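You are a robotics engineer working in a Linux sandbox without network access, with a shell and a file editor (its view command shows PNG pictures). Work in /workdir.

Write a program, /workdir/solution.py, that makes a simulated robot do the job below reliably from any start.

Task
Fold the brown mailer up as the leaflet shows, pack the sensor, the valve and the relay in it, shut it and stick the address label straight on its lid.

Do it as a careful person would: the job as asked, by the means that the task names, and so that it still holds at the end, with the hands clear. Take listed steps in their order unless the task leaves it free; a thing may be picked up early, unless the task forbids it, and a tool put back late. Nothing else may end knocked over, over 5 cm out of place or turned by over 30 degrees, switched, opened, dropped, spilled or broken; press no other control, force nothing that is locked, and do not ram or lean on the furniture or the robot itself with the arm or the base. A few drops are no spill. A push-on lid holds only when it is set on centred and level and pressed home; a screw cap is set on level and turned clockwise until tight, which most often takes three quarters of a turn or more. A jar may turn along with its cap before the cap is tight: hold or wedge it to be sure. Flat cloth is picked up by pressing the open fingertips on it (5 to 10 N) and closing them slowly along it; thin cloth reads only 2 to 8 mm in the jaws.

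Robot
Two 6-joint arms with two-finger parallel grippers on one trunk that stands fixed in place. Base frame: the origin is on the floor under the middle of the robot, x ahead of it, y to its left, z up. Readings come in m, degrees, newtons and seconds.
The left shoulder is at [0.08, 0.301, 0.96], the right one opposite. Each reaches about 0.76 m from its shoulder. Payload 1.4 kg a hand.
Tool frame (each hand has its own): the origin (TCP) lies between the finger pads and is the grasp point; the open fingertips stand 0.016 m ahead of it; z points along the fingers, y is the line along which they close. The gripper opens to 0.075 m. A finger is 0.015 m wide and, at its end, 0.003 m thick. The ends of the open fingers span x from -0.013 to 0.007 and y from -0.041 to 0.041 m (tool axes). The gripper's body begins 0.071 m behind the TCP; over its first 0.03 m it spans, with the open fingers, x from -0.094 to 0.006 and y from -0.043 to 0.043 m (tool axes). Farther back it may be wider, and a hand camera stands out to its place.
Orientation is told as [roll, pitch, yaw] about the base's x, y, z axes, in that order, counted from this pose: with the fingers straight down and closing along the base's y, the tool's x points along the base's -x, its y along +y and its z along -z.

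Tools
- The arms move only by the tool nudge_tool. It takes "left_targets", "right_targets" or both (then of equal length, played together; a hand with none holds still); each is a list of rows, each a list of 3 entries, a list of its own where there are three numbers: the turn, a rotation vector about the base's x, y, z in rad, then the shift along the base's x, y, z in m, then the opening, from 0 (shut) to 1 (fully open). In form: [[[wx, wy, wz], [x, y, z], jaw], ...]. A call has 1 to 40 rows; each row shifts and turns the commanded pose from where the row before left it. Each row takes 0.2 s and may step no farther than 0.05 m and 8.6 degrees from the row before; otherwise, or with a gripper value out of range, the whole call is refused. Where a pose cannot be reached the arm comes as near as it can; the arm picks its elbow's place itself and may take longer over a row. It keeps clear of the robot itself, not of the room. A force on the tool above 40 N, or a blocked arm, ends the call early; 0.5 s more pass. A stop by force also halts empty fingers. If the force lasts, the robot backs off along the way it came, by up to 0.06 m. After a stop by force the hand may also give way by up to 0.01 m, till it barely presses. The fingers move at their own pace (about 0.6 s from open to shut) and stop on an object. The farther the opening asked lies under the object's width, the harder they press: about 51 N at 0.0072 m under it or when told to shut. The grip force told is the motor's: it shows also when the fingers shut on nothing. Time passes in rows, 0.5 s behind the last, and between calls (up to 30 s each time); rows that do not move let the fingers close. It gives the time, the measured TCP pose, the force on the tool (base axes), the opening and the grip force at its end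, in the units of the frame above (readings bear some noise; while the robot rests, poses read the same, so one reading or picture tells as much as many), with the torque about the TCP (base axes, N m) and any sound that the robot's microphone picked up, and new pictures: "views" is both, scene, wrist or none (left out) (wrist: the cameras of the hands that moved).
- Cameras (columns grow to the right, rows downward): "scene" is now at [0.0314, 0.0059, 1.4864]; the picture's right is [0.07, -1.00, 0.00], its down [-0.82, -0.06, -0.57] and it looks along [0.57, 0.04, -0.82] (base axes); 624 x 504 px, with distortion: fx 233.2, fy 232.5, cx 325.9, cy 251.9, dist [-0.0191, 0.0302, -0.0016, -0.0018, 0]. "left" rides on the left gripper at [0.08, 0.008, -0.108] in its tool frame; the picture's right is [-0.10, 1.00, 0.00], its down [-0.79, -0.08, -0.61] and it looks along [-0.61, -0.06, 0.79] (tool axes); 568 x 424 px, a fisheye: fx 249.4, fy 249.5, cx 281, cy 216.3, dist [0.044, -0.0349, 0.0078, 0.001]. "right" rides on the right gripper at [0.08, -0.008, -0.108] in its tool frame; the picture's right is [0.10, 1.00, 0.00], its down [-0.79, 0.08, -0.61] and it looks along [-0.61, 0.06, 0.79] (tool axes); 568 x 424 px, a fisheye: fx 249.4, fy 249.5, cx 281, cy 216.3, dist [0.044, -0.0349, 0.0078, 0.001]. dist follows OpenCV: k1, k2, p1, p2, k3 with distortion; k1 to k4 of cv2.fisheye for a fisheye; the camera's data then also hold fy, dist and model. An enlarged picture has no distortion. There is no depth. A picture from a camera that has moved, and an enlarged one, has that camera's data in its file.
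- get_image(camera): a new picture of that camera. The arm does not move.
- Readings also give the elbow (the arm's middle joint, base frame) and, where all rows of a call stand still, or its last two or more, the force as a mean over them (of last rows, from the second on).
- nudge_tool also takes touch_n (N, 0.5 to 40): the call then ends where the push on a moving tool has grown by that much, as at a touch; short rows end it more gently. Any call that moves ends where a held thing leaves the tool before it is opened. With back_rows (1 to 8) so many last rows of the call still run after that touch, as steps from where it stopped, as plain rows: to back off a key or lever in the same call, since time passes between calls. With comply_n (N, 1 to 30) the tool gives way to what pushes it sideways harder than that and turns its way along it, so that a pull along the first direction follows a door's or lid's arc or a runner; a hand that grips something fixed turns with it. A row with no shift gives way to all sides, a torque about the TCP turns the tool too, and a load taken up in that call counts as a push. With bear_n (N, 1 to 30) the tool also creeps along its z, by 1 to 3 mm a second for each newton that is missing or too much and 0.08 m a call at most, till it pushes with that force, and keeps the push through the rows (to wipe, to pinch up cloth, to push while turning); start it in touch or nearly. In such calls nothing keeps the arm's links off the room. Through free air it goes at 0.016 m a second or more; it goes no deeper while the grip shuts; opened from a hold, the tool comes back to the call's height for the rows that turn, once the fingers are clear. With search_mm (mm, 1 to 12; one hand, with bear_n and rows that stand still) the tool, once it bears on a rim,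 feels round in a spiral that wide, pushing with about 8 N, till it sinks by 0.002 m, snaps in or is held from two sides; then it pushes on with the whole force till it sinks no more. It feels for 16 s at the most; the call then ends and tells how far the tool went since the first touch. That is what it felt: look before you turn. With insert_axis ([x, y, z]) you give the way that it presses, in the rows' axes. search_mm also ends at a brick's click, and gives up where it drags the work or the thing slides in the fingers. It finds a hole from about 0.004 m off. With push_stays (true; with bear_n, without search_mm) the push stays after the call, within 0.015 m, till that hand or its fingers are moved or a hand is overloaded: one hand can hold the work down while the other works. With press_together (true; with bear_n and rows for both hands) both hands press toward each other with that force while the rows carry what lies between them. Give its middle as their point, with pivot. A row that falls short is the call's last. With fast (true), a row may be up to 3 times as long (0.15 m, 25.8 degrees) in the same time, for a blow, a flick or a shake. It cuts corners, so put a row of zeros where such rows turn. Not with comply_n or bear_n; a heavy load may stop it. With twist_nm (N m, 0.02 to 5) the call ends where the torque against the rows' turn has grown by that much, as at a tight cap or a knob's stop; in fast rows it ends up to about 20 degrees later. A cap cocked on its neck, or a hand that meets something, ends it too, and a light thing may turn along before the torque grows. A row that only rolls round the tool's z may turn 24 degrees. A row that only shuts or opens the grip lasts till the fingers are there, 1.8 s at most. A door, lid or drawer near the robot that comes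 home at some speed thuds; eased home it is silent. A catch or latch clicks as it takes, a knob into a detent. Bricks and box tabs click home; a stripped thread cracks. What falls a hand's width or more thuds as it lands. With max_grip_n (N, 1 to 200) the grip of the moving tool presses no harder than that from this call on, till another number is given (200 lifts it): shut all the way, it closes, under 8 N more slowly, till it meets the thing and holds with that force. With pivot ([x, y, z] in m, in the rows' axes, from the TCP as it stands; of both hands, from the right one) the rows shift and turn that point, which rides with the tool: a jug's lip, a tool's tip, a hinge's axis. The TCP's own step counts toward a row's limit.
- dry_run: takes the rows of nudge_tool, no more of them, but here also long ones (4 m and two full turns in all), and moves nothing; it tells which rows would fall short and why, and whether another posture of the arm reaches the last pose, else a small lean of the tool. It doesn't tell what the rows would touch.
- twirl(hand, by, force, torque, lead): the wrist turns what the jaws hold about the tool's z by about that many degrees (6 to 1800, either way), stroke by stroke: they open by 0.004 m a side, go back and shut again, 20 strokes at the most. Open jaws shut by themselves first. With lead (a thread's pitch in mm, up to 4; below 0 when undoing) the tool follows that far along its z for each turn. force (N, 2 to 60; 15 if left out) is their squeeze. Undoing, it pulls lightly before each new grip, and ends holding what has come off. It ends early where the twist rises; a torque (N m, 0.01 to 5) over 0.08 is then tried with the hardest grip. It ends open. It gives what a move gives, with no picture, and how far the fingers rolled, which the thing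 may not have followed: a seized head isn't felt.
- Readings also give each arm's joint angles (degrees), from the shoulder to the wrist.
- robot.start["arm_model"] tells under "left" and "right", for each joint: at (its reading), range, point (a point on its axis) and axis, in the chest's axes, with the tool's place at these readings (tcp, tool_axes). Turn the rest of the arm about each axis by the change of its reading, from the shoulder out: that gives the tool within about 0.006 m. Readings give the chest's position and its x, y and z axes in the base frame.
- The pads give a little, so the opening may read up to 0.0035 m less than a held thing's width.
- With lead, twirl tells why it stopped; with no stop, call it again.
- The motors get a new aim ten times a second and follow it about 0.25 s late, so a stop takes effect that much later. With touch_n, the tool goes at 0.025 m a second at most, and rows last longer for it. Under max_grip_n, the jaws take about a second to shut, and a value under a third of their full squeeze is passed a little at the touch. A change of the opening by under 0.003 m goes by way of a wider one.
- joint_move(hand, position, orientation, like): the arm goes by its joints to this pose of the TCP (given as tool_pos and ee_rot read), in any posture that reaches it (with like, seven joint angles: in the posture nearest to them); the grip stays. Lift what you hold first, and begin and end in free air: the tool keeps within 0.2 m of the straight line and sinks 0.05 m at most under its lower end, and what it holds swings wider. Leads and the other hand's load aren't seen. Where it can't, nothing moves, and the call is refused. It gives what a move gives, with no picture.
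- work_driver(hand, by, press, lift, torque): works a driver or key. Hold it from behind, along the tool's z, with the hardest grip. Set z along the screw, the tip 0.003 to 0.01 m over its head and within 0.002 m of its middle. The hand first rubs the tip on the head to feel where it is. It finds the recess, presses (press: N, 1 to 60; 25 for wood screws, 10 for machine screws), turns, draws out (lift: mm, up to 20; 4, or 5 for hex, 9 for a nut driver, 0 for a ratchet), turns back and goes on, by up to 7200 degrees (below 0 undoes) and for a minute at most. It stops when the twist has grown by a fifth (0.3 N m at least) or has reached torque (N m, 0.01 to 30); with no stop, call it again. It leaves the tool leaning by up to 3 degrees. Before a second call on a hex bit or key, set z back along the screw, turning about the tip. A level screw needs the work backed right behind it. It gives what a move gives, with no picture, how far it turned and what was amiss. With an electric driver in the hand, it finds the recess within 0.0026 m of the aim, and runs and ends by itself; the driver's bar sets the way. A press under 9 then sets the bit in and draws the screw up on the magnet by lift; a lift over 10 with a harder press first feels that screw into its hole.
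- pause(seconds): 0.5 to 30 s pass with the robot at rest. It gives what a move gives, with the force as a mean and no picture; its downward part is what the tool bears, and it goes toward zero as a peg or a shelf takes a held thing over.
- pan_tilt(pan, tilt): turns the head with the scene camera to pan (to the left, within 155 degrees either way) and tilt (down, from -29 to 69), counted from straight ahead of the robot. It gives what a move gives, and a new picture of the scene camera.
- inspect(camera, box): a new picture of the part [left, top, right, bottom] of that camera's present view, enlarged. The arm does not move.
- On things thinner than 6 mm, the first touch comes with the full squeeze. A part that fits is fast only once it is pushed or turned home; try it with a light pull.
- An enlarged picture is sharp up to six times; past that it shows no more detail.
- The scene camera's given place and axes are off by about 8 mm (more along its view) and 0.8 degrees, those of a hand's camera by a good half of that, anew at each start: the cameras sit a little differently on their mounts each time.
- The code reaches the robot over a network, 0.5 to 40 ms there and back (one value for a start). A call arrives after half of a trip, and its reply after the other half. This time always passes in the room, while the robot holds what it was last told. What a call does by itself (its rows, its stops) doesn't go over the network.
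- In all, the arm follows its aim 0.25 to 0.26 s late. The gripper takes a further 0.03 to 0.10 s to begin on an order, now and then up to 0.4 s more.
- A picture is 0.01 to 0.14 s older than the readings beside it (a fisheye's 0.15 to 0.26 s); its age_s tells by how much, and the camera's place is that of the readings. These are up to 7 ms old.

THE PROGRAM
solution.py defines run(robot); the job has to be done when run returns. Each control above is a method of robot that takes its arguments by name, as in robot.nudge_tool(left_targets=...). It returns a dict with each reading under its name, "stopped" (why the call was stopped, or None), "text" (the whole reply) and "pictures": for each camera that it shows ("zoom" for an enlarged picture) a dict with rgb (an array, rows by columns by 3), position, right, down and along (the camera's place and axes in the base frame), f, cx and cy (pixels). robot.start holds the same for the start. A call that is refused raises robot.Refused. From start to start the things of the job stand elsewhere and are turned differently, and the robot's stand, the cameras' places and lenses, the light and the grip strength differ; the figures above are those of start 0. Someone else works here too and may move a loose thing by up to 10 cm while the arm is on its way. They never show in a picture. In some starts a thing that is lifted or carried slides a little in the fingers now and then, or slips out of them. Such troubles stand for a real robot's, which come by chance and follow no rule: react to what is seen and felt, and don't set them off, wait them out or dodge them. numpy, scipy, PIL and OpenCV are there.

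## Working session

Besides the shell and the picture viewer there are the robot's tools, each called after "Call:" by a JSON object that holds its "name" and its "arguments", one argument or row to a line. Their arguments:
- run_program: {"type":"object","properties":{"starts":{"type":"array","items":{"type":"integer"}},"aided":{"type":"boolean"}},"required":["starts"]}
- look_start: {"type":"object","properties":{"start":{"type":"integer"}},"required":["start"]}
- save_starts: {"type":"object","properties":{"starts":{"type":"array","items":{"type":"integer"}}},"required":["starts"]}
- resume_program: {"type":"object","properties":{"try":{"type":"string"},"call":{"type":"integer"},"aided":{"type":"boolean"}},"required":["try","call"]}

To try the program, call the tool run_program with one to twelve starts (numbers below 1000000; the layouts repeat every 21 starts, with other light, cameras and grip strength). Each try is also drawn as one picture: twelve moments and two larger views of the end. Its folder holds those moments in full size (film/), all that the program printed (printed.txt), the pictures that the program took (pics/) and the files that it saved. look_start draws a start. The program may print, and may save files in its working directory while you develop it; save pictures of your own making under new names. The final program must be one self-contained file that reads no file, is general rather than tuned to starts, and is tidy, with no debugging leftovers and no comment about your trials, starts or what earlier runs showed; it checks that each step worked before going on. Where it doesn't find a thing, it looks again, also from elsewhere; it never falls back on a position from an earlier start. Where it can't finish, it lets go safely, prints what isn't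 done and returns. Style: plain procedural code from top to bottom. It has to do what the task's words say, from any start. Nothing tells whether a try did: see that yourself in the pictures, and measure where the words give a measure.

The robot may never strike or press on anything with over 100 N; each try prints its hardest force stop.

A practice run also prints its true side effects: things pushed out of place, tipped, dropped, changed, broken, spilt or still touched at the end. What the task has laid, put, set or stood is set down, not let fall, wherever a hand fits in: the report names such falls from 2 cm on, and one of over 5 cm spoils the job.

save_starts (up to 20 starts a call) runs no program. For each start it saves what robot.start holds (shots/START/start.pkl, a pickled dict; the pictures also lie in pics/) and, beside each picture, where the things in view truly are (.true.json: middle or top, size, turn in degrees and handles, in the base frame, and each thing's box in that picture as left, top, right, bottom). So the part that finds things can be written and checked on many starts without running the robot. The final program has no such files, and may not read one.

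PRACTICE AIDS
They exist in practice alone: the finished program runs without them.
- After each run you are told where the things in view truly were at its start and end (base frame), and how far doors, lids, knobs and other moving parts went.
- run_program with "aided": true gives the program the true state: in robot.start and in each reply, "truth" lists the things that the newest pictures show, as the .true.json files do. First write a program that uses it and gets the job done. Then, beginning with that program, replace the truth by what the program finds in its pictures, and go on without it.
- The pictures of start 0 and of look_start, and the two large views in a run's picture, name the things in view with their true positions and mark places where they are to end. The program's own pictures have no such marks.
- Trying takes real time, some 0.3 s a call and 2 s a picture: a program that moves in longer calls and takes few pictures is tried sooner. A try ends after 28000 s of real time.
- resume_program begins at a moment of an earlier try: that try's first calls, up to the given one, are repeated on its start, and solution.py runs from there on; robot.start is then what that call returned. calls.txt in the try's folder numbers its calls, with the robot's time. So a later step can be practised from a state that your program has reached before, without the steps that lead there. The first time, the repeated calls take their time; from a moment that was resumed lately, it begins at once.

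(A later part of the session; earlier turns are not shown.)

```bash
cd /workdir; cat src/a_base.py src/b_model.py src/d_move.py
```

```text
import itertools
import re

import numpy as np
import cv2
from scipy.optimize import least_squares
from scipy.spatial.transform import Rotation

# Lengths are in mm, angles in degrees, forces in N. A pose is a 4 x 4 matrix.

TABLE = 740.0
SIDE = {'left': 1, 'right': -1}
S = {}


# ---------------------------------------------------------------- geometry

def sin(a):
    return np.sin(np.radians(a))


def cos(a):
    return np.cos(np.radians(a))


def unit(v):
    v = np.asarray(v, float)
    return v / (np.linalg.norm(v, axis=-1, keepdims=True) + 1e-12)


def shift(*p):
    T = np.eye(4)
    T[:3, 3] = np.ravel(p)
    return T


def turn(axis, angle, about=(0, 0, 0)):
    """The pose that turns by angle round the axis through a point."""
    T = np.eye(4)
    T[:3, :3] = cv2.Rodrigues(unit(axis) * np.radians(angle))[0]
    T[:3, 3] = about - T[:3, :3] @ about
    return T


def twist(v):
    """The pose made of a shift v[:3] and a rotation vector v[3:]."""
    return shift(v[:3]) @ turn(v[3:], np.linalg.norm(v[3:]))


def rotvec(T):
    return np.degrees(Rotation.from_matrix(T[:3, :3]).as_rotvec())


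def inv(T):
    return np.linalg.inv(T)


def at(T, p):
    return np.asarray(p, float) @ T[:3, :3].T + T[:3, 3]


def flat_pose(x, y, yaw, z=TABLE):
    return shift(x, y, z) @ turn(Z, yaw)


def heading(T):
    return np.degrees(np.arctan2(T[1, 0], T[0, 0]))


def wrap(a, period=360):
    return (a + period / 2) % period - period / 2


X, Y, Z = np.eye(3)
DOWN = np.diag([-1.0, 1, -1, 1])


# ---------------------------------------------------------------- the arms' joints

def chain(h, q):
    """A point on each joint's axis, the axes, and the tool's pose."""
    s = SIDE[h]
    base = shift(60, 300 * s, 960) @ turn(Z, -s * q[0])
    upper = base @ shift(20, 0, 0) @ turn(Y, q[1])
    fore = upper @ shift(0, 0, 264) @ turn(Y, q[2] - 90)
    wrist = fore @ shift(245, 0, 60) @ turn(Y, q[3] - 90)
    hand = wrist @ shift(0, 0, -74) @ turn(X, s * (q[4] - 90)) @ turn(Z, s * q[5]) @ DOWN
    points = np.array([T[:3, 3] for T in (base, upper, fore, wrist, hand, hand)])
    axes = np.array([-s * Z, base[:3, 1], base[:3, 1], base[:3, 1], s * wrist[:3, 0], -s * hand[:3, 2]])
    return points, axes, hand @ shift(44, 0, 166.3)


def forward(h, q):
    return chain(h, q)[2]


def joints_for(h, T):
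    s = SIDE[h]
    w = at(T, [-44, 0, -166.3]) - [60, 300 * s, 960]
    yaw = np.degrees(np.arctan2(w[1], w[0]))
    pitch, roll, spin = Rotation.from_matrix((turn(Z, -yaw) @ T @ DOWN)[:3, :3]).as_euler('YXZ', degrees=True)
    v = np.array([np.hypot(w[0], w[1]) - 20 + 74 * sin(pitch), w[2] + 74 * cos(pitch)])
    fore = np.hypot(245, 60)
    bend = np.degrees(np.arccos(np.clip((v @ v - 264 ** 2 - fore ** 2) / (2 * 264 * fore), -1, 1)))
    q2 = np.degrees(np.arctan2(v[0], v[1]) - np.arctan2(fore * sin(bend), 264 + fore * cos(bend)))
    q3 = bend + np.degrees(np.arctan2(60, 245))
    return np.array([-s * yaw, q2, q3, pitch + 180 - q2 - q3, s * roll + 90, s * spin])


def read_pose(h, reply):
    T = shift(1000 * np.array(reply[h + '_tool_pos']))
    T[:3, :3] = Rotation.from_euler('xyz', reply[h + '_ee_rot'], degrees=True).as_matrix()
    return T @ DOWN


# ---------------------------------------------------------------- the mailer
# Its own axes: the origin is under the middle of the floor, x runs along the front wall, y toward the lid.

CARD = 3.0


def mirrored(half):
    return half + [(-x, y) for x, y in half[::-1]]


def make_panels():
    """For each panel: its parent, a point of its crease, the crease's direction, and its outline in the flat blank."""
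    notch = [(11 * cos(a), -124 + 11 * sin(a)) for a in (0, 25, 50, 75)]
    ear = [(90, 62.5), (141, 62.5), (144, 66), (144, 107), (120, 120.5), (90, 120.5)]
    wing = [(82.7, 126), (95, 128), (108, 136), (123, 153), (138, 176), (138, 214.5), (82.7, 233)]
    panels = {
        'floor': (None, (0, 0), X, mirrored([(93, -59), (93, 59)])),
        'front': ('floor', (0, -59), -X, mirrored([(90, -59), (90, -124)] + notch)),
        'back': ('floor', (0, 59), X, mirrored([(90, 59), (90, 124)])),
        'lid': ('back', (0, 124), X, mirrored([(82.7, 124), (82.7, 239)])),
        'tuck': ('lid', (0, 239), X, mirrored([(77.5, 239), (77.5, 281), (72, 294), (60, 299)]))}
    for s, n in ((-1, 'L'), (1, 'R')):
        for name, parent, x, outline in (
                ('front_ear', 'front', 90, [(x, -y) for x, y in ear]),
                ('back_ear', 'back', 90, ear),
                ('wing', 'lid', 82.7, wing),
                ('outer', 'floor', 93, [(93, -59), (99, -60.5), (158.5, -60.5), (158.5, 60.5), (99, 60.5), (93, 59)]),
                ('top', 'outer' + n, 158.5, [(158.5, -56.5), (165, -56.5), (165, 56.5), (158.5, 56.5)]),
                ('inner', 'top' + n, 165, [(165, -56.5), (227.7, -53.7), (227.7, -43), (230.5, -43), (230.5, -20),
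                                          (227.7, -20), (227.7, 20), (230.5, 20), (230.5, 43), (227.7, 43),
                                          (227.7, 53.7), (165, 56.5)])):
            panels[name + n] = (parent, (s * x, 0), -s * Y, [(s * x, y) for x, y in outline])
    return panels


PANELS = make_panels()


def panel_poses(folds):
    """Where the folds take each panel of the flat blank."""
    poses = {None: np.eye(4)}
    for name, (parent, point, axis, _) in PANELS.items():
        poses[name] = poses[parent] @ turn(axis, folds.get(name, 0), np.array([*point, CARD / 2]))
    return poses


def make_rims():
    """Points along the outline of both faces of each panel, with the outline's direction."""
    rims = {}
    for name, (_, _, _, outline) in PANELS.items():
        corners = np.array(outline, float)
        points, ways = [], []
        for a, b in zip(corners, np.roll(corners, -1, 0)):
            n = int(np.linalg.norm(b - a) / 4) + 1
            points += [a + (b - a) * k / n for k in range(n)]
            ways += [unit(b - a) * (k > 0) for k in range(n)]
        rims[name] = (np.array([[(*p, z) for p in points] for z in (0, CARD)]), np.array([(*w, 0) for w in ways]))
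    return rims


def make_lines():
    """The dark lines on the inner face (creases, cuts and slots): their panel, the folds that spoil them, and points."""
    lines = [('floor', ['front'], (-85, -59), (85, -59)), ('floor', ['back'], (-85, 59), (85, 59)),
             ('back', ['lid'], (-78, 124), (78, 124)), ('lid', ['tuck'], (-73, 239), (73, 239))]
    for s, n in ((-1, 'L'), (1, 'R')):
        lines.append(('lid', ['wing' + n], (82.7 * s, 132), (82.7 * s, 228)))
        for t, wall in ((-1, 'front'), (1, 'back')):
            lines += [('floor', ['outer' + n], (86.7 * s, 22 * t), (86.7 * s, 41 * t)),
                      (wall, [wall + '_ear' + n], (90 * s, 67 * t), (90 * s, 117 * t)),
                      ('floor', [wall, wall + '_ear' + n, 'outer' + n], (100 * s, 61.5 * t), (138 * s, 61.5 * t))]
    return [(panel, spoil, np.linspace((*a, CARD), (*b, CARD), int(np.hypot(*np.subtract(a, b)) / 4)))
            for panel, spoil, a, b in lines]


def make_flat():
    """The flat blank as a picture of panel numbers, 1 mm a pixel, with its origin at (250, 150)."""
    flat = np.zeros((470, 500), np.float32)
    for i, (_, _, _, outline) in enumerate(PANELS.values()):
        cv2.fillPoly(flat, [np.round(np.add(outline, (250, 150))).astype(np.int32)], i + 1)
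    return flat


RIMS, LINES, FLAT = make_rims(), make_lines(), make_flat()


def hidden(points, eye, poses):
    """Which points a panel hides from the eye; all in the mailer's axes."""
    covered = np.zeros(len(points), bool)
    for i, name in enumerate(PANELS):
        T = shift(0, 0, -CARD / 2) @ inv(poses[name])
        p, e = at(T, points), at(T, eye)
        crossing = p + (e - p) * (p[:, 2:] / (p[:, 2:] - e[2] + 1e-9))
        u, v = np.clip(crossing[:, :2] + (250, 150), 0, (499, 469)).round().astype(int).T
        covered |= (p[:, 2] * e[2] < 0) & (abs(p[:, 2]) > 2.5) & (FLAT[v, u] == i + 1)
    return covered


# ---------------------------------------------------------------- moving the arms

LOW = np.array([-148, -88, 15, -88, 2, -118.0])
HIGH = np.array([173, 118, 175, 88, 178, 118.0])
STIFFNESS = np.radians([80, 80, 80, 10, 10, 10]) * 1000  # N mm a degree
FRICTION = np.array([0.35, 1.15, 0.9, 0.85, 0.65, 0.62])  # degrees by which a joint trails its command
TIP = np.array([0, 0, 16.0])
OPEN = 75.0


class Failed(Exception):
    """A step did not work."""


def require(condition, trouble):
    if not condition:
        raise Failed(trouble)


def call(name, **arguments):
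    reply = getattr(S['robot'], name)(**arguments)
    if 'left_tool_pos' in reply:
        S['reply'] = reply
    S['clicks'] += reply['text'].count('click')
    return reply


def begin(robot):
    S.update(robot=robot, reply=robot.start, box=np.eye(4), folds={}, scene=np.eye(4), place=None, carried=None, pinch=None,
             clicks=0)
    for h in SIDE:
        T = read_pose(h, robot.start)
        S[h] = dict(command=T, q=joints_for(h, T), lead=np.zeros(6), offsets=np.zeros(6), local=np.zeros(6),
                    trim=np.zeros(6), jaw=OPEN, way=way(T), mount=MOUNT[h])


def read_joints(h):
    return joints_for(h, read_pose(h, S['reply']))


def tool_pose(h):
    """Where the hand truly is."""
    return twist_at(forward(h, read_joints(h) + S[h]['offsets']), S[h]['local'])


def twist_at(T, v):
    """A tool pose shifted by v[:3] and turned by v[3:] about its tip, in base axes."""
    return shift(v[:3]) @ turn(v[3:], np.linalg.norm(v[3:]), at(T, TIP)) @ T


def gap(h):
    return 1000 * S['reply'][h + '_finger_gap']


def way(pose, point=TIP, force=(0, 0, 0), jaw=None, free=False):
    """A pose to pass, with the force that the tool's point is to push with; a free one is reached joint by joint."""
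    return dict(pose=pose, point=np.array(point, float), force=np.array(force, float), jaw=jaw, free=free)


def aim(place, fingers, closing, point=TIP, force=(0, 0, 0), frame=None, **more):
    """The way that puts a point of the tool at a place; everything is given in the mailer's axes or another frame."""
    frame = S['box'] if frame is None else frame
    z = unit(fingers)
    y = unit(closing - z * (z @ closing))
    T = np.eye(4)
    T[:3, :3] = np.column_stack([np.cross(y, z), y, z])
    return way(frame @ shift(place) @ T @ shift(-np.array(point)), point, frame[:3, :3] @ force, **more)


def shifted(w, by=(0, 0, 0), force=None, frame=None, **more):
    """The same way, moved along the mailer's axes or with another force."""
    R = (S['box'] if frame is None else frame)[:3, :3]
    return {**w, 'pose': shift(R @ by) @ w['pose'], 'force': w['force'] if force is None else R @ force,
            'jaw': None, 'free': False, **more}


def margin(h, pose):
    """By how many degrees the joints stay inside their ranges."""
    q = joints_for(h, pose) - S[h]['offsets']
    return min((q - LOW).min(), (HIGH - q).min(), q[2] - 20)


def leeway(h, pose, trunk=193):
    """How much room a pose leaves at the joints, over the table and before the trunk; 3 mm count as a degree."""
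    x, y, z = np.vstack([chain(h, joints_for(h, pose))[0][3:5], at(pose, [[88, 0, -120], [-96, 45, -70], [-96, -45, -70]])]).T
    ahead = np.where(abs(y) > 230, 99, x - trunk + 20 * (z > 1010))
    return min(margin(h, pose), (z.min() - TABLE - 13) / 3, ahead.min() / 3)


def between(h, a, b, step):
    """The ways of single rows from a to b."""
    start, end = at(a['pose'], b['point']), at(b['pose'], b['point'])
    spin = rotvec(b['pose'] @ inv(a['pose']))
    qa, qb = joints_for(h, a['pose']), joints_for(h, b['pose'])
    angle = np.linalg.norm(qb - qa) if b['free'] else np.linalg.norm(spin)
    n = int(max(np.linalg.norm(end - start) / step, angle / min(7.5, 0.6 * step),
                np.linalg.norm(b['force'] - a['force']) / 2.5)) + 1
    ways = []
    for t in np.arange(1, n + 1) / n:
        pose = shift(t * (end - start)) @ turn(spin, t * np.linalg.norm(spin), start) @ a['pose']
        if b['free']:
            straight, pose = pose, forward(h, qa + t * (qb - qa))
            pose = shift(max(0, (at(straight, TIP) - at(pose, TIP))[2]) * Z) @ pose
        ways.append({**b, 'pose': pose, 'force': a['force'] + t * (b['force'] - a['force'])})
    return ways


def command_for(h, w):
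    """The command that brings the soft, rubbing joints to a way."""
    arm = S[h]
    q = joints_for(h, twist_at(w['pose'], arm['trim'] - arm['local'])) - arm['offsets']
    arm['lead'] = np.clip(arm['lead'] + 8 * (q - arm['q']), -FRICTION, FRICTION)
    arm['q'], arm['way'] = q, w
    points, axes, T = chain(h, q)
    load = np.cross(axes, at(T, w['point']) - points) @ w['force'] / STIFFNESS
    return forward(h, np.clip(q + arm['lead'] + load, LOW + 0.5, HIGH - 0.5))


def move(step=30, rest=0, options=None, **ways):
    """Takes one or both hands along their ways, by about step mm a row; two hands keep in time way by way."""
    goals = []
    for i in range(max(map(len, ways.values()))):
        paths = {h: between(h, S[h]['way'], w[i], step) if i < len(w) else [S[h]['way']] for h, w in ways.items()}
        n = max(map(len, paths.values()))
        for k in range(n):
            goals.append({})
            for h, path in paths.items():
                w = path[-(-(k + 1) * len(path) // n) - 1]
                S[h]['jaw'] = S[h]['jaw'] if w['jaw'] is None else w['jaw']
                goals[-1][h] = command_for(h, w), S[h]['jaw']
    play(goals + goals[-1:] * rest, options or {}, (step <= 15) + (step <= 30))


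def play(goals, options, bumps):
    """Sends the hands through commanded poses and openings, going on after so many stops."""
    while goals:
        rows, reached = {h: [] for h in goals[0]}, []
        command = {h: S[h]['command'] for h in rows}
        for i, goal in enumerate(goals):
            steps = {h: np.r_[(T - command[h])[:3, 3], rotvec(T @ inv(command[h]))] for h, (T, _) in goal.items()}
            parts = int(max(max(np.linalg.norm(v[:3]) / 49, np.linalg.norm(v[3:]) / 8.5) for v in steps.values())) + 1
            if len(reached) + parts > 40:
                break
            for _ in range(parts):
                for h, v in steps.items():
                    rows[h].append([list(np.radians(v[3:] / parts)), list(v[:3] / parts / 1000), goal[h][1] / OPEN])
                    command[h] = shift(v[:3] / parts) @ turn(v[3:], np.linalg.norm(v[3:]) / parts, command[h][:3, 3]) @ command[h]
                reached.append((i, dict(command)))
        reply = call('nudge_tool', **{h + '_targets': r for h, r in rows.items()}, **options)
        cut = re.search(r'(?:stopped in|as the arm can:) row (\d+)', reply['text'])
        row = int(cut[1]) - 1 if cut else len(reached) - 1
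        for h in rows:
            before, goal = reached[row - 1][1][h] if row else S[h]['command'], reached[row][1][h]
            short = re.search(h + r' hand out of reach.*?short by ([\d.]+) m and ([\d.]+) deg', reply['text'])
            S[h]['command'] = stopped_short(before, goal, short) if short else goal
        if 'out of reach' in reply['text'] and not reply['stopped']:
            require(all(apart(S[h]['command'], goals[reached[row][0]][h][0]) < 70 for h in rows), 'a hand cannot get to its place')
        goals = goals[reached[row][0] + (not reply['stopped']):]
        if reply['stopped']:
            goals = [{h: (S[h]['command'], S[h]['jaw']) for h in SIDE} | goal for goal in goals]
            for h in SIDE:
                S[h]['command'] = read_pose(h, reply)
            bumps -= 'held thing left' not in reply['stopped']
            require(bumps >= 0, 'a move ended short: ' + reply['stopped'])


def apart(a, b):
    """How far two poses are apart, with 3 mm for each degree."""
    return np.linalg.norm((b - a)[:3, 3]) + 3 * np.linalg.norm(rotvec(b @ inv(a)))


def stopped_short(a, b, short):
    """Where the command stands after a row from a to b has fallen short."""
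    t = np.clip(1 - (1000 * float(short[1]) + 3 * float(short[2])) / (apart(a, b) + 1e-9), 0, 1)
    spin = rotvec(b @ inv(a))
    return shift(t * (b - a)[:3, 3]) @ turn(spin, t * np.linalg.norm(spin), a[:3, 3]) @ a


def miss(h):
    """How far the tool's point is from its way, in the mailer's axes."""
    w = S[h]['way']
    return S['box'][:3, :3].T @ (at(tool_pose(h), w['point']) - at(w['pose'], w['point']))


def where(h, point=None):
    """The place of a point of the tool in the mailer's axes."""
    return at(inv(S['box']) @ tool_pose(h), S[h]['way']['point'] if point is None else point)


def settle(h, axes=(1, 1, 1), close=0.8, tries=3):
    """Corrects the command till the hand is on its way along the given axes of the mailer."""
    for _ in range(tries):
        off = S['box'][:3, :3] @ (miss(h) * axes)
        tilt = rotvec(tool_pose(h) @ inv(S[h]['way']['pose']))
        if np.linalg.norm(off) < close:
            return
        S[h]['trim'] = np.clip(S[h]['trim'] - 0.7 * np.r_[off, tilt], -25, 25)
        move(**{h: [S[h]['way']]})


def approach(h, ways):
    """Goes along ways twice, the second time corrected by what the hand has missed their end by."""
    move(step=8, **{h: ways})
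    S[h]['trim'][:3] -= S['box'][:3, :3] @ miss(h)
    move(step=8, **{h: ways})


def travel(**ways):
    """Takes hands through free air."""
    for h in ways:
        S[h]['trim'] = np.zeros(6)
    move(step=45, **{h: [{**w, 'free': True} for w in path] for h, path in ways.items()})


def parked(h):
    return way(shift(270, 400 * SIDE[h], 960) @ DOWN, jaw=OPEN)


def ready(h):
    """The way over the table from which a hand goes out to the parts."""
    return way(shift(330, min(330, S['edge'] - 110) if h == 'left' else -330, 920) @ DOWN)


def aside(h):
    """The way on which an arm hides nothing of the table."""
    return way(shift(200, 470 * SIDE[h], 1010) @ turn(Z, 30 * SIDE[h]) @ DOWN, jaw=OPEN)
```

```bash
cd /workdir; cat src/f_fold.py src/j_job.py
```

```text
# ---------------------------------------------------------------- creasing the flat blank

OTHER = {'left': 'right', 'right': 'left'}
LETTER = {'left': 'L', 'right': 'R'}


def park():
    travel(**{h: [parked(h)] for h in SIDE})


def check(moved=8, **unsure):
    """Parks the hands and looks at the mailer; the keywords tell by how much its folds may differ from what was meant."""
    park()
    return look(moved=moved, unsure=unsure)


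def fold(name):
    return S['folds'].get(name, 0)


def lift(height=70, **jaws):
    """Takes the load off the named hands, sets their jaws, and raises them."""
    ways = {h: shifted(S[h]['way'], force=np.zeros(3)) for h in jaws}
    move(**{h: [w] + [{**w, 'jaw': jaws[h]}] * (3 if abs(jaws[h] - S[h]['jaw']) > 3 else 0) + [shifted(w, height * Z)]
            for h, w in ways.items()})


def stretch(h, x, y):
    """How far the fingers have to slant ahead, as a tangent, for the hand to reach down to a place on the mailer."""
    return np.clip((np.linalg.norm(at(S['box'], [x, y, 0])[:2] - [60, 300 * SIDE[h]]) - 490) / 170, 0, 0.6)


def crease(h, hinge, out, closing, length, force, slant):
    """A flap that hand h folds: a point of its hinge, the way to its free edge, the force that it takes there,
    and how the fingers slant along the hinge."""
    return dict(h=h, hinge=np.array([*hinge, CARD / 2]), out=out, closing=closing, length=length, force=force, slant=slant)


def on_flap(c, angle, inset=0, push=0, turning=0, drop=0, lean=4.5, jaw=OPEN):
    """The way that puts the outer finger's pad under a flap at an angle, pushing toward its hinge and round it."""
    out = c['out']
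    along, normal = out * cos(angle) + Z * sin(angle), Z * cos(angle) - out * sin(angle)
    place = c['hinge'] + (c['length'] - inset) * along - CARD / 2 * normal - drop * Z
    slant = c['slant'] * (1 + 0.75 * np.clip((angle - 10) / 50, 0, 1))
    sign = out @ c['closing']
    return aim(place, -out * sin(lean) - Z * cos(lean) + slant, sign * (out * cos(lean) - Z * sin(lean)),
               [min(5, 30 * np.linalg.norm(slant)), sign * jaw / 2, 16], turning * normal - push * along, jaw=jaw)


def pin(h, x, y, lean, ahead=0, force=16):
    """The way of shut fingers that hold the card down."""
    return aim([x, y, CARD + 1], [SIDE[h] * sin(lean), ahead, -cos(lean)], -X, force=-force * Z, jaw=0)


def idle(w, up=0, **more):
    """The same way without its force, and higher."""
    return shifted(w, up * Z, np.zeros(3), **more)


def pinned(h, hold, ways, step=8):
    """Moves hand h, while the other one holds the card down and leans against its push."""
    leaning = [{**hold, 'force': hold['force'] + w['force'] * [-0.7, -0.7, 0]} for w in ways]
    move(step=step, **{h: ways, OTHER[h]: leaning})


def set_down(h, w, hold, jaw=0, height=80):
    """Brings hand h close over its way w, and the other one to its hold, which it comes to with that opening."""
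    g = OTHER[h]
    travel(**{h: [idle(w, height, jaw=w['jaw']), idle(w, 25)], g: [idle(hold, height, jaw=jaw), idle(hold, 30)]})
    before = S['box']
    look(h)
    w, hold = ({**v, 'pose': S['box'] @ inv(before) @ v['pose']} for v in (w, hold))
    move(step=6, **{h: [idle(w, 8)], g: [idle(hold)] + [idle(hold, jaw=0)] * (3 if jaw else 0) + [hold]})
    settle(h, close=1.2)
    return hold


def catch_edge(c, hold, top, push):
    """Lifts a flat flap by the friction of one pad on its edge, far enough for it to stay off the table."""
    h, force = c['h'], c['force']
    for attempt in range(4):
        start = on_flap(c, 0, -6)
        pinned(h, hold, [start, shifted(start, force=-5 * Z), on_flap(c, 0, -6, 1, -3), on_flap(c, 0, 0, 3, -3),
                         on_flap(c, 0, 0, push, -5)], 4)
        debug('in', miss(h))
        rise = np.degrees(np.array([0, 4.5, 14, 28]) / c['length'])
        for angle, share in zip(rise, (-0.55, 0.17, 0.45, 0.72)):
            pinned(h, hold, [on_flap(c, angle, 0, push, share * force)], 5)
        pinned(h, hold, [on_flap(c, (rise[-1] + top) / 2, 0, push, force), on_flap(c, top, 0, push, force)], 7)
        caught = -miss(h) @ c['out'] < 22
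        debug('catch', caught, miss(h))
        pinned(h, hold, [on_flap(c, top), on_flap(c, 0.7 * top, -6), on_flap(c, 0.3 * top, -10)], 12)
        if caught:
            return
    raise Failed('the edge of a flap slips off the finger')


def swept(c, angle, effort=1, jaw=24):
    """The way of the finger that takes a flap round: under its edge at first, then on its outer face."""
    t = np.clip((angle - 45) / 40, 0, 1)
    drop = min(12, c['length'] * sin(min(angle, 90)) - 1.5) * (1 - t)
    return on_flap(c, angle, 13 * t, effort * (3.5 - 2.8 * t), effort * c['force'] * (1 + 0.15 * t), drop, 18,
                   OPEN + t * (jaw - OPEN))


def sweep(c, rest, top):
    """The ways that take a flap from where it rests to an angle."""
    under = swept(c, rest, 0)
    ways = [shifted(under, 10 * c['out'], jaw=under['jaw']), shifted(under, force=-2.5 * c['out'])]
    ways += [swept(c, a) for a in np.linspace(rest + 12, min(top, 168), int((top - rest) / 13))]
    return ways + [on_flap(c, 172, 10, -0.5 * c['force'], 4 + 2.5 * c['force'], 0, 18, 24)] * (top == 180)


def let_go(c, top, bottom):
    return [swept(c, a, 0) for a in range(top, bottom - 1, -15)]


def crease_back_ear(h):
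    s = SIDE[h]
    ear = crease(h, (-90 * s, 85), -s * X, -X, 54, 2.6, 0.7 * stretch(h, -50 * s, 85) * Y)
    rest = fold('back_ear' + LETTER[h])
    hold = set_down(h, on_flap(ear, 0, -6) if rest < 9 else sweep(ear, rest, 180)[0],
                    pin(OTHER[h], 38 * s, 85, 17, max(0.45, stretch(OTHER[h], 35 * s, 90)), 14))
    if rest < 9:
        catch_edge(ear, hold, 45, 7)
    pinned(h, hold, sweep(ear, max(rest, 12), 180), 9)
    pinned(h, hold, let_go(ear, 160, 70), 14)
    lift(**{h: S[h]['jaw'], OTHER[h]: 0})
    S['folds']['back_ear' + LETTER[h]] = 90


def wall_frame(wall, angle):
    """The mailer's axes, turned along with the front or the back wall."""
    t = 1 if wall == 'back' else -1
    return S['box'] @ turn(t * X, angle, np.array([0, 59 * t, CARD / 2]))


def start_front_crease():
    """Pins the front wall and tilts the rest of the blank up by an ear: the wall then stays off the table."""
    grasp, hold = aim([-90, 85, 25], stretch('left', -75, 95) * Y - Z, -X), pin('right', 35, -73, 12)
    travel(left=[idle(grasp, 70, jaw=40)], right=[idle(hold, 90, jaw=0), idle(hold, 20)])
    move(step=10, left=[grasp], right=[idle(hold), hold])
    move(rest=2, left=[{**grasp, 'jaw': 0}])
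    debug('pinch', gap('left'), miss('left'))
    require(gap('left') > 0.8, 'the fingers have missed the ear')

    def tilted(angle, force):
        T = wall_frame('front', -angle) @ inv(S['box'])
        return {**grasp, 'pose': T @ grasp['pose'], 'force': T[:3, 2] * force}

    move(step=12, left=[tilted(a, min(3.2, a / 4)) for a in (12, 24, 38)])
    debug('tilted', miss('left'))
    move(step=15, left=[tilted(24, 0), tilted(12, 0), tilted(6, 0), tilted(0, -1)],
         right=[shifted(hold, force=-8 * Z), idle(hold), idle(hold, 10), idle(hold, 25)])
    lift(left=40, right=0)
    S['folds']['front'] = 12


def crease_front():
    wall = crease('left', (-38, -59), -Y, Y, 65, 4.5, 0.4 * X)
    rest = fold('front')
    hold = set_down('left', sweep(wall, rest, 180)[0], pin('right', 15, -18, 50))
    if rest < 35:
        pinned('left', hold, sweep(wall, rest, 90) + let_go(wall, 80, 35))
    far = pin('right', 22, 30, 50)
    move(step=10, right=[idle(hold), idle(hold, 15), idle(far, 15), idle(far), far])
    pinned('left', far, sweep(wall, max(rest, 40), 180))
    debug('178', miss('left'))
    pinned('left', far, let_go(wall, 165, 60), 12)
    lift(left=S['left']['jaw'], right=0)
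    S['folds'].update(front=86, front_earL=-39, front_earR=-39)


def crease_front_ear(h):
    """Pushes a front ear round till it lies on the wall, which the other hand holds."""
    s = SIDE[h]

    def behind(angle, force):
        along, normal = -s * X * cos(angle) + Y * sin(angle), s * X * sin(angle) + Y * cos(angle)
        return aim([-90 * s, -60, 38] + 35 * along - 7 * normal, [0.3 * s, 0.02, -1] + 0.3 * normal, -X, force=force * normal, jaw=0)

    rest = int(fold('front_ear' + LETTER[h]))
    hold = aim([55 * s, -61, 40], [-0.45 * s, 0, -1], -s * Y, force=-12 * Z, jaw=0)
    hold = set_down(h, behind(rest - 30, 0), hold, jaw=40)
    pinned(h, hold, [behind(rest - 30, 0), behind(rest, 1)] + [behind(a, 3) for a in range(rest + 20, 165, 15)] + [behind(175, 6)], 9)
    debug('ear', miss(h))
    pinned(h, hold, [behind(a, 0) for a in range(160, 59, -20)], 14)
    lift(**{h: 0, OTHER[h]: 30})
    S['folds']['front_ear' + LETTER[h]] = 90


# ---------------------------------------------------------------- rolling the side walls

def rolling(h, angle, effort=1):
    """The way of the finger that takes a side flap up (to 90) and its inner wall over and down (to 270).

    The other finger comes down behind the outer wall.
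    """
    out = -SIDE[h] * X

    def toward(a):
        return out * cos(a) + Z * sin(a)

    rise, over = min(angle, 90), max(angle - 90, 0)
    place = (93 * out + CARD / 2 * Z + 65.5 * toward(rise) + 6.5 * toward(rise + over / 2) + 44 * toward(angle)
             - np.interp(angle, [18, 35, 55], [14, 8, 2.5]) * toward(angle + 90) + 22 * Y)
    lean = np.interp(angle, [55, 90, 150, 180, 225, 245], [50, 32, 30, 22, 6, -6])
    jaw = np.interp(angle, [85, 135, 180, 200, 225, 250, 270], [0, 60, 58, 50, 40, 24, 12])
    force = (np.interp(angle, [85, 105, 200, 240], [2, 4.5, 4.5, 2]) * toward(angle + 90)
             - np.interp(angle, [30, 90, 130, 170], [0.5, 2, 1, 0]) * toward(angle))
    force = force if angle < 190 else force * Z
    return aim(place, -out * sin(lean) - Z * cos(lean) + np.interp(angle, [20, 70], [0.4, 0.9]) * Y,
               SIDE[h] * (out * cos(lean) - Z * sin(lean)),
               [0, -SIDE[h] * (jaw / 2 + np.interp(angle, [150, 210], [2.5, 0])), 16], effort * force, jaw=jaw)


def crease_side(h):
    """Gets a pad under a side flap while the other hand lifts the mailer by its front wall, and creases the flap.

    Returns the way of that other hand, which still holds the wall.
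    """
    s, g = SIDE[h], OTHER[h]

    def under(angle, force):
        along, normal = -s * X * cos(angle) + Z * sin(angle), s * X * sin(angle) + Z * cos(angle)
        lean, jaw = np.interp(angle, [40, 90], [50, 30]), np.interp(angle, [45, 85], [OPEN, 45])
        return aim([-93 * s, -15, 0] + 131 * along, [s * sin(lean), np.interp(angle, [15, 60], [0.15, 0.5]), -cos(lean)], -X,
                   [0, s * jaw / 2, -8], force * (normal - 0.25 * along), jaw=jaw)

    beside = shifted(under(14, 0), -34 * s * X, jaw=OPEN)
    hold = set_down(h, beside, aim([42 * s, -61, 38], [-0.7 * s, 0, -1], -s * Y, force=-2 * Z, jaw=0), jaw=36)
    move(step=14, **{h: [beside, under(14, 0)], g: [idle(hold, 56)] * 2})
    hold = shifted(hold, force=-14 * Z)
    move(step=10, **{h: [under(14, 0.5), under(14, 1.2), under(14, 1.4)], g: [idle(hold, 25), idle(hold), hold]})
    debug('down')
    pinned(h, hold, [under(a, 2) for a in range(22, 93, 10)], 12)
    debug('up', miss(h))
    pinned(h, hold, [under(a, 0) for a in (80, 60, 45, 30)] + [shifted(under(30, 0), [-75 * s, 0, 20])], 20)
    S['folds']['outer' + LETTER[h]] = 42
    return hold


def on_back_ear(h, angle, lean, force=(0, 0, 0)):
    """The way that pinches a back ear while its wall stands at an angle."""
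    place = at(inv(S['box']) @ wall_frame('back', angle), [-90 * SIDE[h], 100, 27])
    return aim(place, [0, sin(lean), -cos(lean)], -X, force=force, jaw=0)


def raise_back(h):
    """Stands the back wall up by its ear, in several goes, and returns the way that holds it so."""
    g = OTHER[h]
    hold = pin(g, 35 * SIDE[h], -12, 18, 0.5)
    rest = fold('back')
    travel(**{h: [idle(on_back_ear(h, rest, 12), 80, jaw=36)], g: [idle(hold, 150, jaw=0), idle(hold, 40)]})
    move(step=12, **{g: [idle(hold), shifted(hold, force=-8 * Z)]})
    for _ in range(8):
        lean = next(a for a in range(-2, 40, 2) if margin(h, idle(on_back_ear(h, rest, a), 15)['pose']) > 3)
        grasp = on_back_ear(h, rest, lean)
        move(step=14, **{h: [idle(grasp, 12, jaw=36), idle(grasp)]})
        settle(h, close=2, tries=2)
        move(rest=2, **{h: [grasp]})
        require(gap(h) > 0.8, 'the fingers have missed the ear')
        S[h]['trim'] = np.zeros(6)
        spin = min(56 - lean, 87 - rest)
        ways = [on_back_ear(h, rest + a, lean + a, -6 * Z) for a in np.linspace(0, spin, 6)]
        move(step=11, **{h: ways})
        rep(h, 'raised')
        S['folds']['back'] = rest + spin
        look(moved=4, unsure={'back': 5}, needed=False)
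        lean += spin
        if lean + 87 - S['folds']['back'] < 58:
            break
        move(step=15, **{h: [idle(w) for w in ways[-2:1:-1]] + [idle(ways[2], jaw=36)] * 2})
        rest = 0.56 * S['folds']['back'] - 11
    lift(140, **{g: 0})
    travel(**{g: [parked(g)]})
    for least in (85, 85, 83.5):
        lean = min(lean + 87 - S['folds']['back'], 62)
        S['folds']['back'] = 87
        held = on_back_ear(h, 87, lean, -9 * Z)
        move(step=8, **{h: [held]})
        look(moved=4, unsure={'back': 4})
        if least < S['folds']['back'] < 177 - least:
            return held
    raise Failed('the back wall does not stand up')


def roll_side(h, hold):
    """Stands a creased side flap up, turns its inner wall over and down, and squeezes it till the tabs click."""
    beside = shifted(rolling(h, 28, 0), -25 * SIDE[h] * X, jaw=0)
    travel(**{h: [shifted(beside, [-20 * SIDE[h], 0, 90], jaw=0), beside]})
    pinned(h, hold, [rolling(h, 28, 0)] + [rolling(h, a, np.clip((a - 40) / 45, 0.1, 1)) for a in range(36, 91, 9)], 12)
    debug('up', miss(h))
    pinned(h, hold, [rolling(h, a) for a in range(105, 181, 15)], 10)
    debug('level', miss(h))
    pinned(h, hold, [rolling(h, a) for a in range(195, 241, 15)], 8)
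    debug('down', miss(h), gap(h)); peek('down')
    pinned(h, hold, [rolling(h, a) for a in (250, 260, 270)], 6)
    seat_tabs(h)
    lift(90, **{h: 36})
    lift(90, **{OTHER[h]: 36})
    S['folds'].update({name + LETTER[h]: 90 for name in ('outer', 'top', 'inner')})


def seat_tabs(h):
    """Squeezes a rolled wall, then slides down it till the palm presses its tabs home."""
    def astride(z, inward, force=0, jaw=0):
        w = aim([-89.5 * SIDE[h], 25, z], [-SIDE[h] * sin(inward), 1, -cos(inward)],
                [-cos(inward), 0, SIDE[h] * sin(inward)], force=-force * Z, jaw=jaw)
        return {**w, 'point': np.array([7, 0, -55.0])}

    for inward in (4, 10, 10):
        if inward > 4:
            move(step=10, **{h: [astride(22, inward, jaw=28)] * 2})
        move(step=6, rest=4, **{h: [astride(26, inward)]})
        rep(h, 'squeezed'); debug('')
        if gap(h) < 11:
            move(step=6, rest=1, options=dict(max_grip_n=8), **{h: [astride(26, -2)]})
            move(step=6, rest=2, **{h: [astride(14, -2, 8), astride(14, -2, 20)]})
            rep(h, 'pressed'); debug('')
        move(step=10, options=dict(max_grip_n=200), **{h: [astride(20, -2, jaw=gap(h) + 4)]})
        if S['clicks'] > 1:
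            return


def press_side(h):
    """Presses a rolled wall down from above."""
    top = aim([-87.5 * SIDE[h], -5, 69], 0.35 * Y - Z, SIDE[h] * Y, jaw=0)
    above = shifted(top, [-30 * SIDE[h], -30, 70], jaw=0)
    travel(**{h: [above, shifted(top, 12 * Z)]})
    settle(h, close=1)
    move(step=6, rest=2, **{h: [shifted(top, force=-3 * Z), shifted(top, force=-20 * Z)]})
    move(step=15, **{h: [idle(top), idle(top, 15), above]})

# ---------------------------------------------------------------- the job

def survey():
    travel(**{h: [aside(h)] for h in SIDE})
    calibrate(*find_mailer())
    S['view'] = picture('scene')
    look(moved=3, half=330)
    find_table()
    S['parts'] = {}
    find_parts(*PARTS)
    map_room(S['parts'].values())


def fold_back_ear(h):
    crease_back_ear(h)
    check(**{'back_ear' + LETTER[h]: 35})
    require(fold('back_ear' + LETTER[h]) > 70, 'a back ear does not stay up')


def fold_front_wall():
    if fold('front') < 6:
        start_front_crease()
        check(front=4)
        require(fold('front') > 5, 'the front wall does not stay off the table')
    crease_front()
    check(front=8, front_earL=15, front_earR=15)
    require(fold('front') > 72, 'the front wall does not stay up')


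def fold_front_ear(h):
    if see_front_ear(h) < 75:
        crease_front_ear(h)
        check(front=3)
    require(see_front_ear(h) >= 75, 'a front ear does not stay in')


def first_hand():
    return 'right' if S['place'][1, 3] > 35 else 'left'


def raise_first_flap():
    h = first_hand()
    crease_side(h)
    lift(**{h: OPEN, OTHER[h]: 36})
    check(**{'outer' + LETTER[h]: 18})
    require(fold('outer' + LETTER[h]) > 28, 'a side flap does not stay up')


def fold_side(first):
    h = first_hand() if first else OTHER[first_hand()]
    if fold('top' + LETTER[h]) == 0:
        S['clicks'] = 0
        roll_side(h, raise_back(OTHER[h]) if first else crease_side(h))
    check(10, back=4, lid=3)
    if S['clicks'] < 2 and not flap_shows(h):
        press_side(h)
        check(back=3, lid=3)
    require(not flap_shows(h), 'a side wall does not stay down')


def place_box():
    S['place'] = S['later']
    drag_box(S['place'])


def fold_wings():
    turn_wings()
    check(10, lid=4, wingL=15, wingR=15)
    require(min(fold('wingL'), fold('wingR')) > 35, 'a wing does not stay in')


def fold_wing(h):
    flatten_wing(h)
    check(10, lid=4, **{'wing' + LETTER[h]: 15})
    require(fold('wing' + LETTER[h]) > 80, 'a wing does not stay square to the lid')


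def fold_tuck():
    hold = hold_rim()
    turn_tuck(hold)
    tip_lid(hold)
    check(12, back=3, lid=6, tuck=6)
    require(fold('tuck') > 35, 'the tuck flap does not stay bent')


def shut_lid():
    hold = hold_rim()
    if lid_angle() < 68:
        tuck_in(hold)
    else:
        travel(left=[shifted(on_lid(lid_angle(), -10, 0, 66), [-20, 0, 60], jaw=66)])
    press_lid(hold)
    see_lid()
    require(lid_angle() > SHUT, 'the lid does not stay shut')


def stick_label():
    if S['pinch']:
        lay_label()
    press_label()


# Each step: what it does, its function and arguments, and the folds that are unsure when it has failed.
STEPS = (('finding the things', survey, [], []),
         ('placing the blank', place_blank, [], []),
         ('the left back ear', fold_back_ear, ['left'], ['back_earL']),
         ('the front wall', fold_front_wall, [], ['front', 'front_earL', 'front_earR']),
         ('the right back ear', fold_back_ear, ['right'], ['back_earR']),
         ('the left front ear', fold_front_ear, ['left'], []),
         ('the right front ear', fold_front_ear, ['right'], []),
         ('the first side flap', raise_first_flap, [], ['outerL', 'outerR']),
         ('the first side wall', fold_side, [True], ['back']),
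         ('the second side wall', fold_side, [False], ['back']),
         ('placing the box', place_box, [], []),
         *[('packing the ' + name, pack, [name], []) for name in SLOTS],
         ('placing the packed box', place_box, [], []),
         ('the wings', fold_wings, [], ['lid', 'wingL', 'wingR']),
         ('the left wing', fold_wing, ['left'], ['wingL']),
         ('the right wing', fold_wing, ['right'], ['wingR']),
         ('the tuck flap', fold_tuck, [], ['lid', 'tuck']),
         ('shutting the lid', shut_lid, [], []),
         ('taking the label', take_label, [], []),
         ('sticking the label on', stick_label, [], []))


def withdraw():
    """Puts a carried part back, lets go of the card and parks the hands; the label stays between the fingers."""
    for h in SIDE:
        S[h].update(trim=np.zeros(6), local=np.zeros(6))
        S[h]['way'] = way(tool_pose(h))
    if S['carried'] and gap(S['carried'][0]) > 10:
        h, part, slant = S['carried']
        move(step=15, **{h: [shifted(S[h]['way'], max(0, 100 - where(h)[2]) * Z), gripping(part, slant, 90)]})
        lower(h, part, slant)
    ways = {}
    for h in SIDE:
        w = {**S[h]['way'], 'jaw': 0 if h == 'right' and S['pinch'] else min(gap(h) + 18, OPEN)}
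        up = np.clip(220 - where(h)[2], 0, 120)
        ways[h] = [w] * 3 + [backed(w, up / 4), shifted(backed(w, up / 4), [-up / 3 * SIDE[h], 0, up])]
    move(step=15, **ways)
    travel(**{h: [parked(h) | {'jaw': None}] for h in SIDE})


def look_anew(unsure):
    """Finds the mailer and its unsure folds again, and brings it back to its place."""
    if fold('lid') > 15 and not unsure:
        look(moved=15, unsure={'lid': 10}, needed=False)
        see_lid()
    elif S['place'] is not None:
        check(15, **dict.fromkeys(unsure, 35))
        if apart(S['box'], S['place']) > 45 and fold('front') > 70:
            drag_box(S['place'])
        elif apart(S['box'], S['place']) > 45 and S['folds']:
            slide_to(station(S['place']), 1)


def attempt(step, arguments, unsure):
    """Does a step, three times at the most; tells whether it worked."""
    for again in (False, True, True):
        try:
            if again:
                withdraw()
                look_anew(unsure)
            step(*arguments)
            return True
        except Exception as trouble:
            debug(traceback.format_exc())
            print('Trouble:', trouble)
    return False
```

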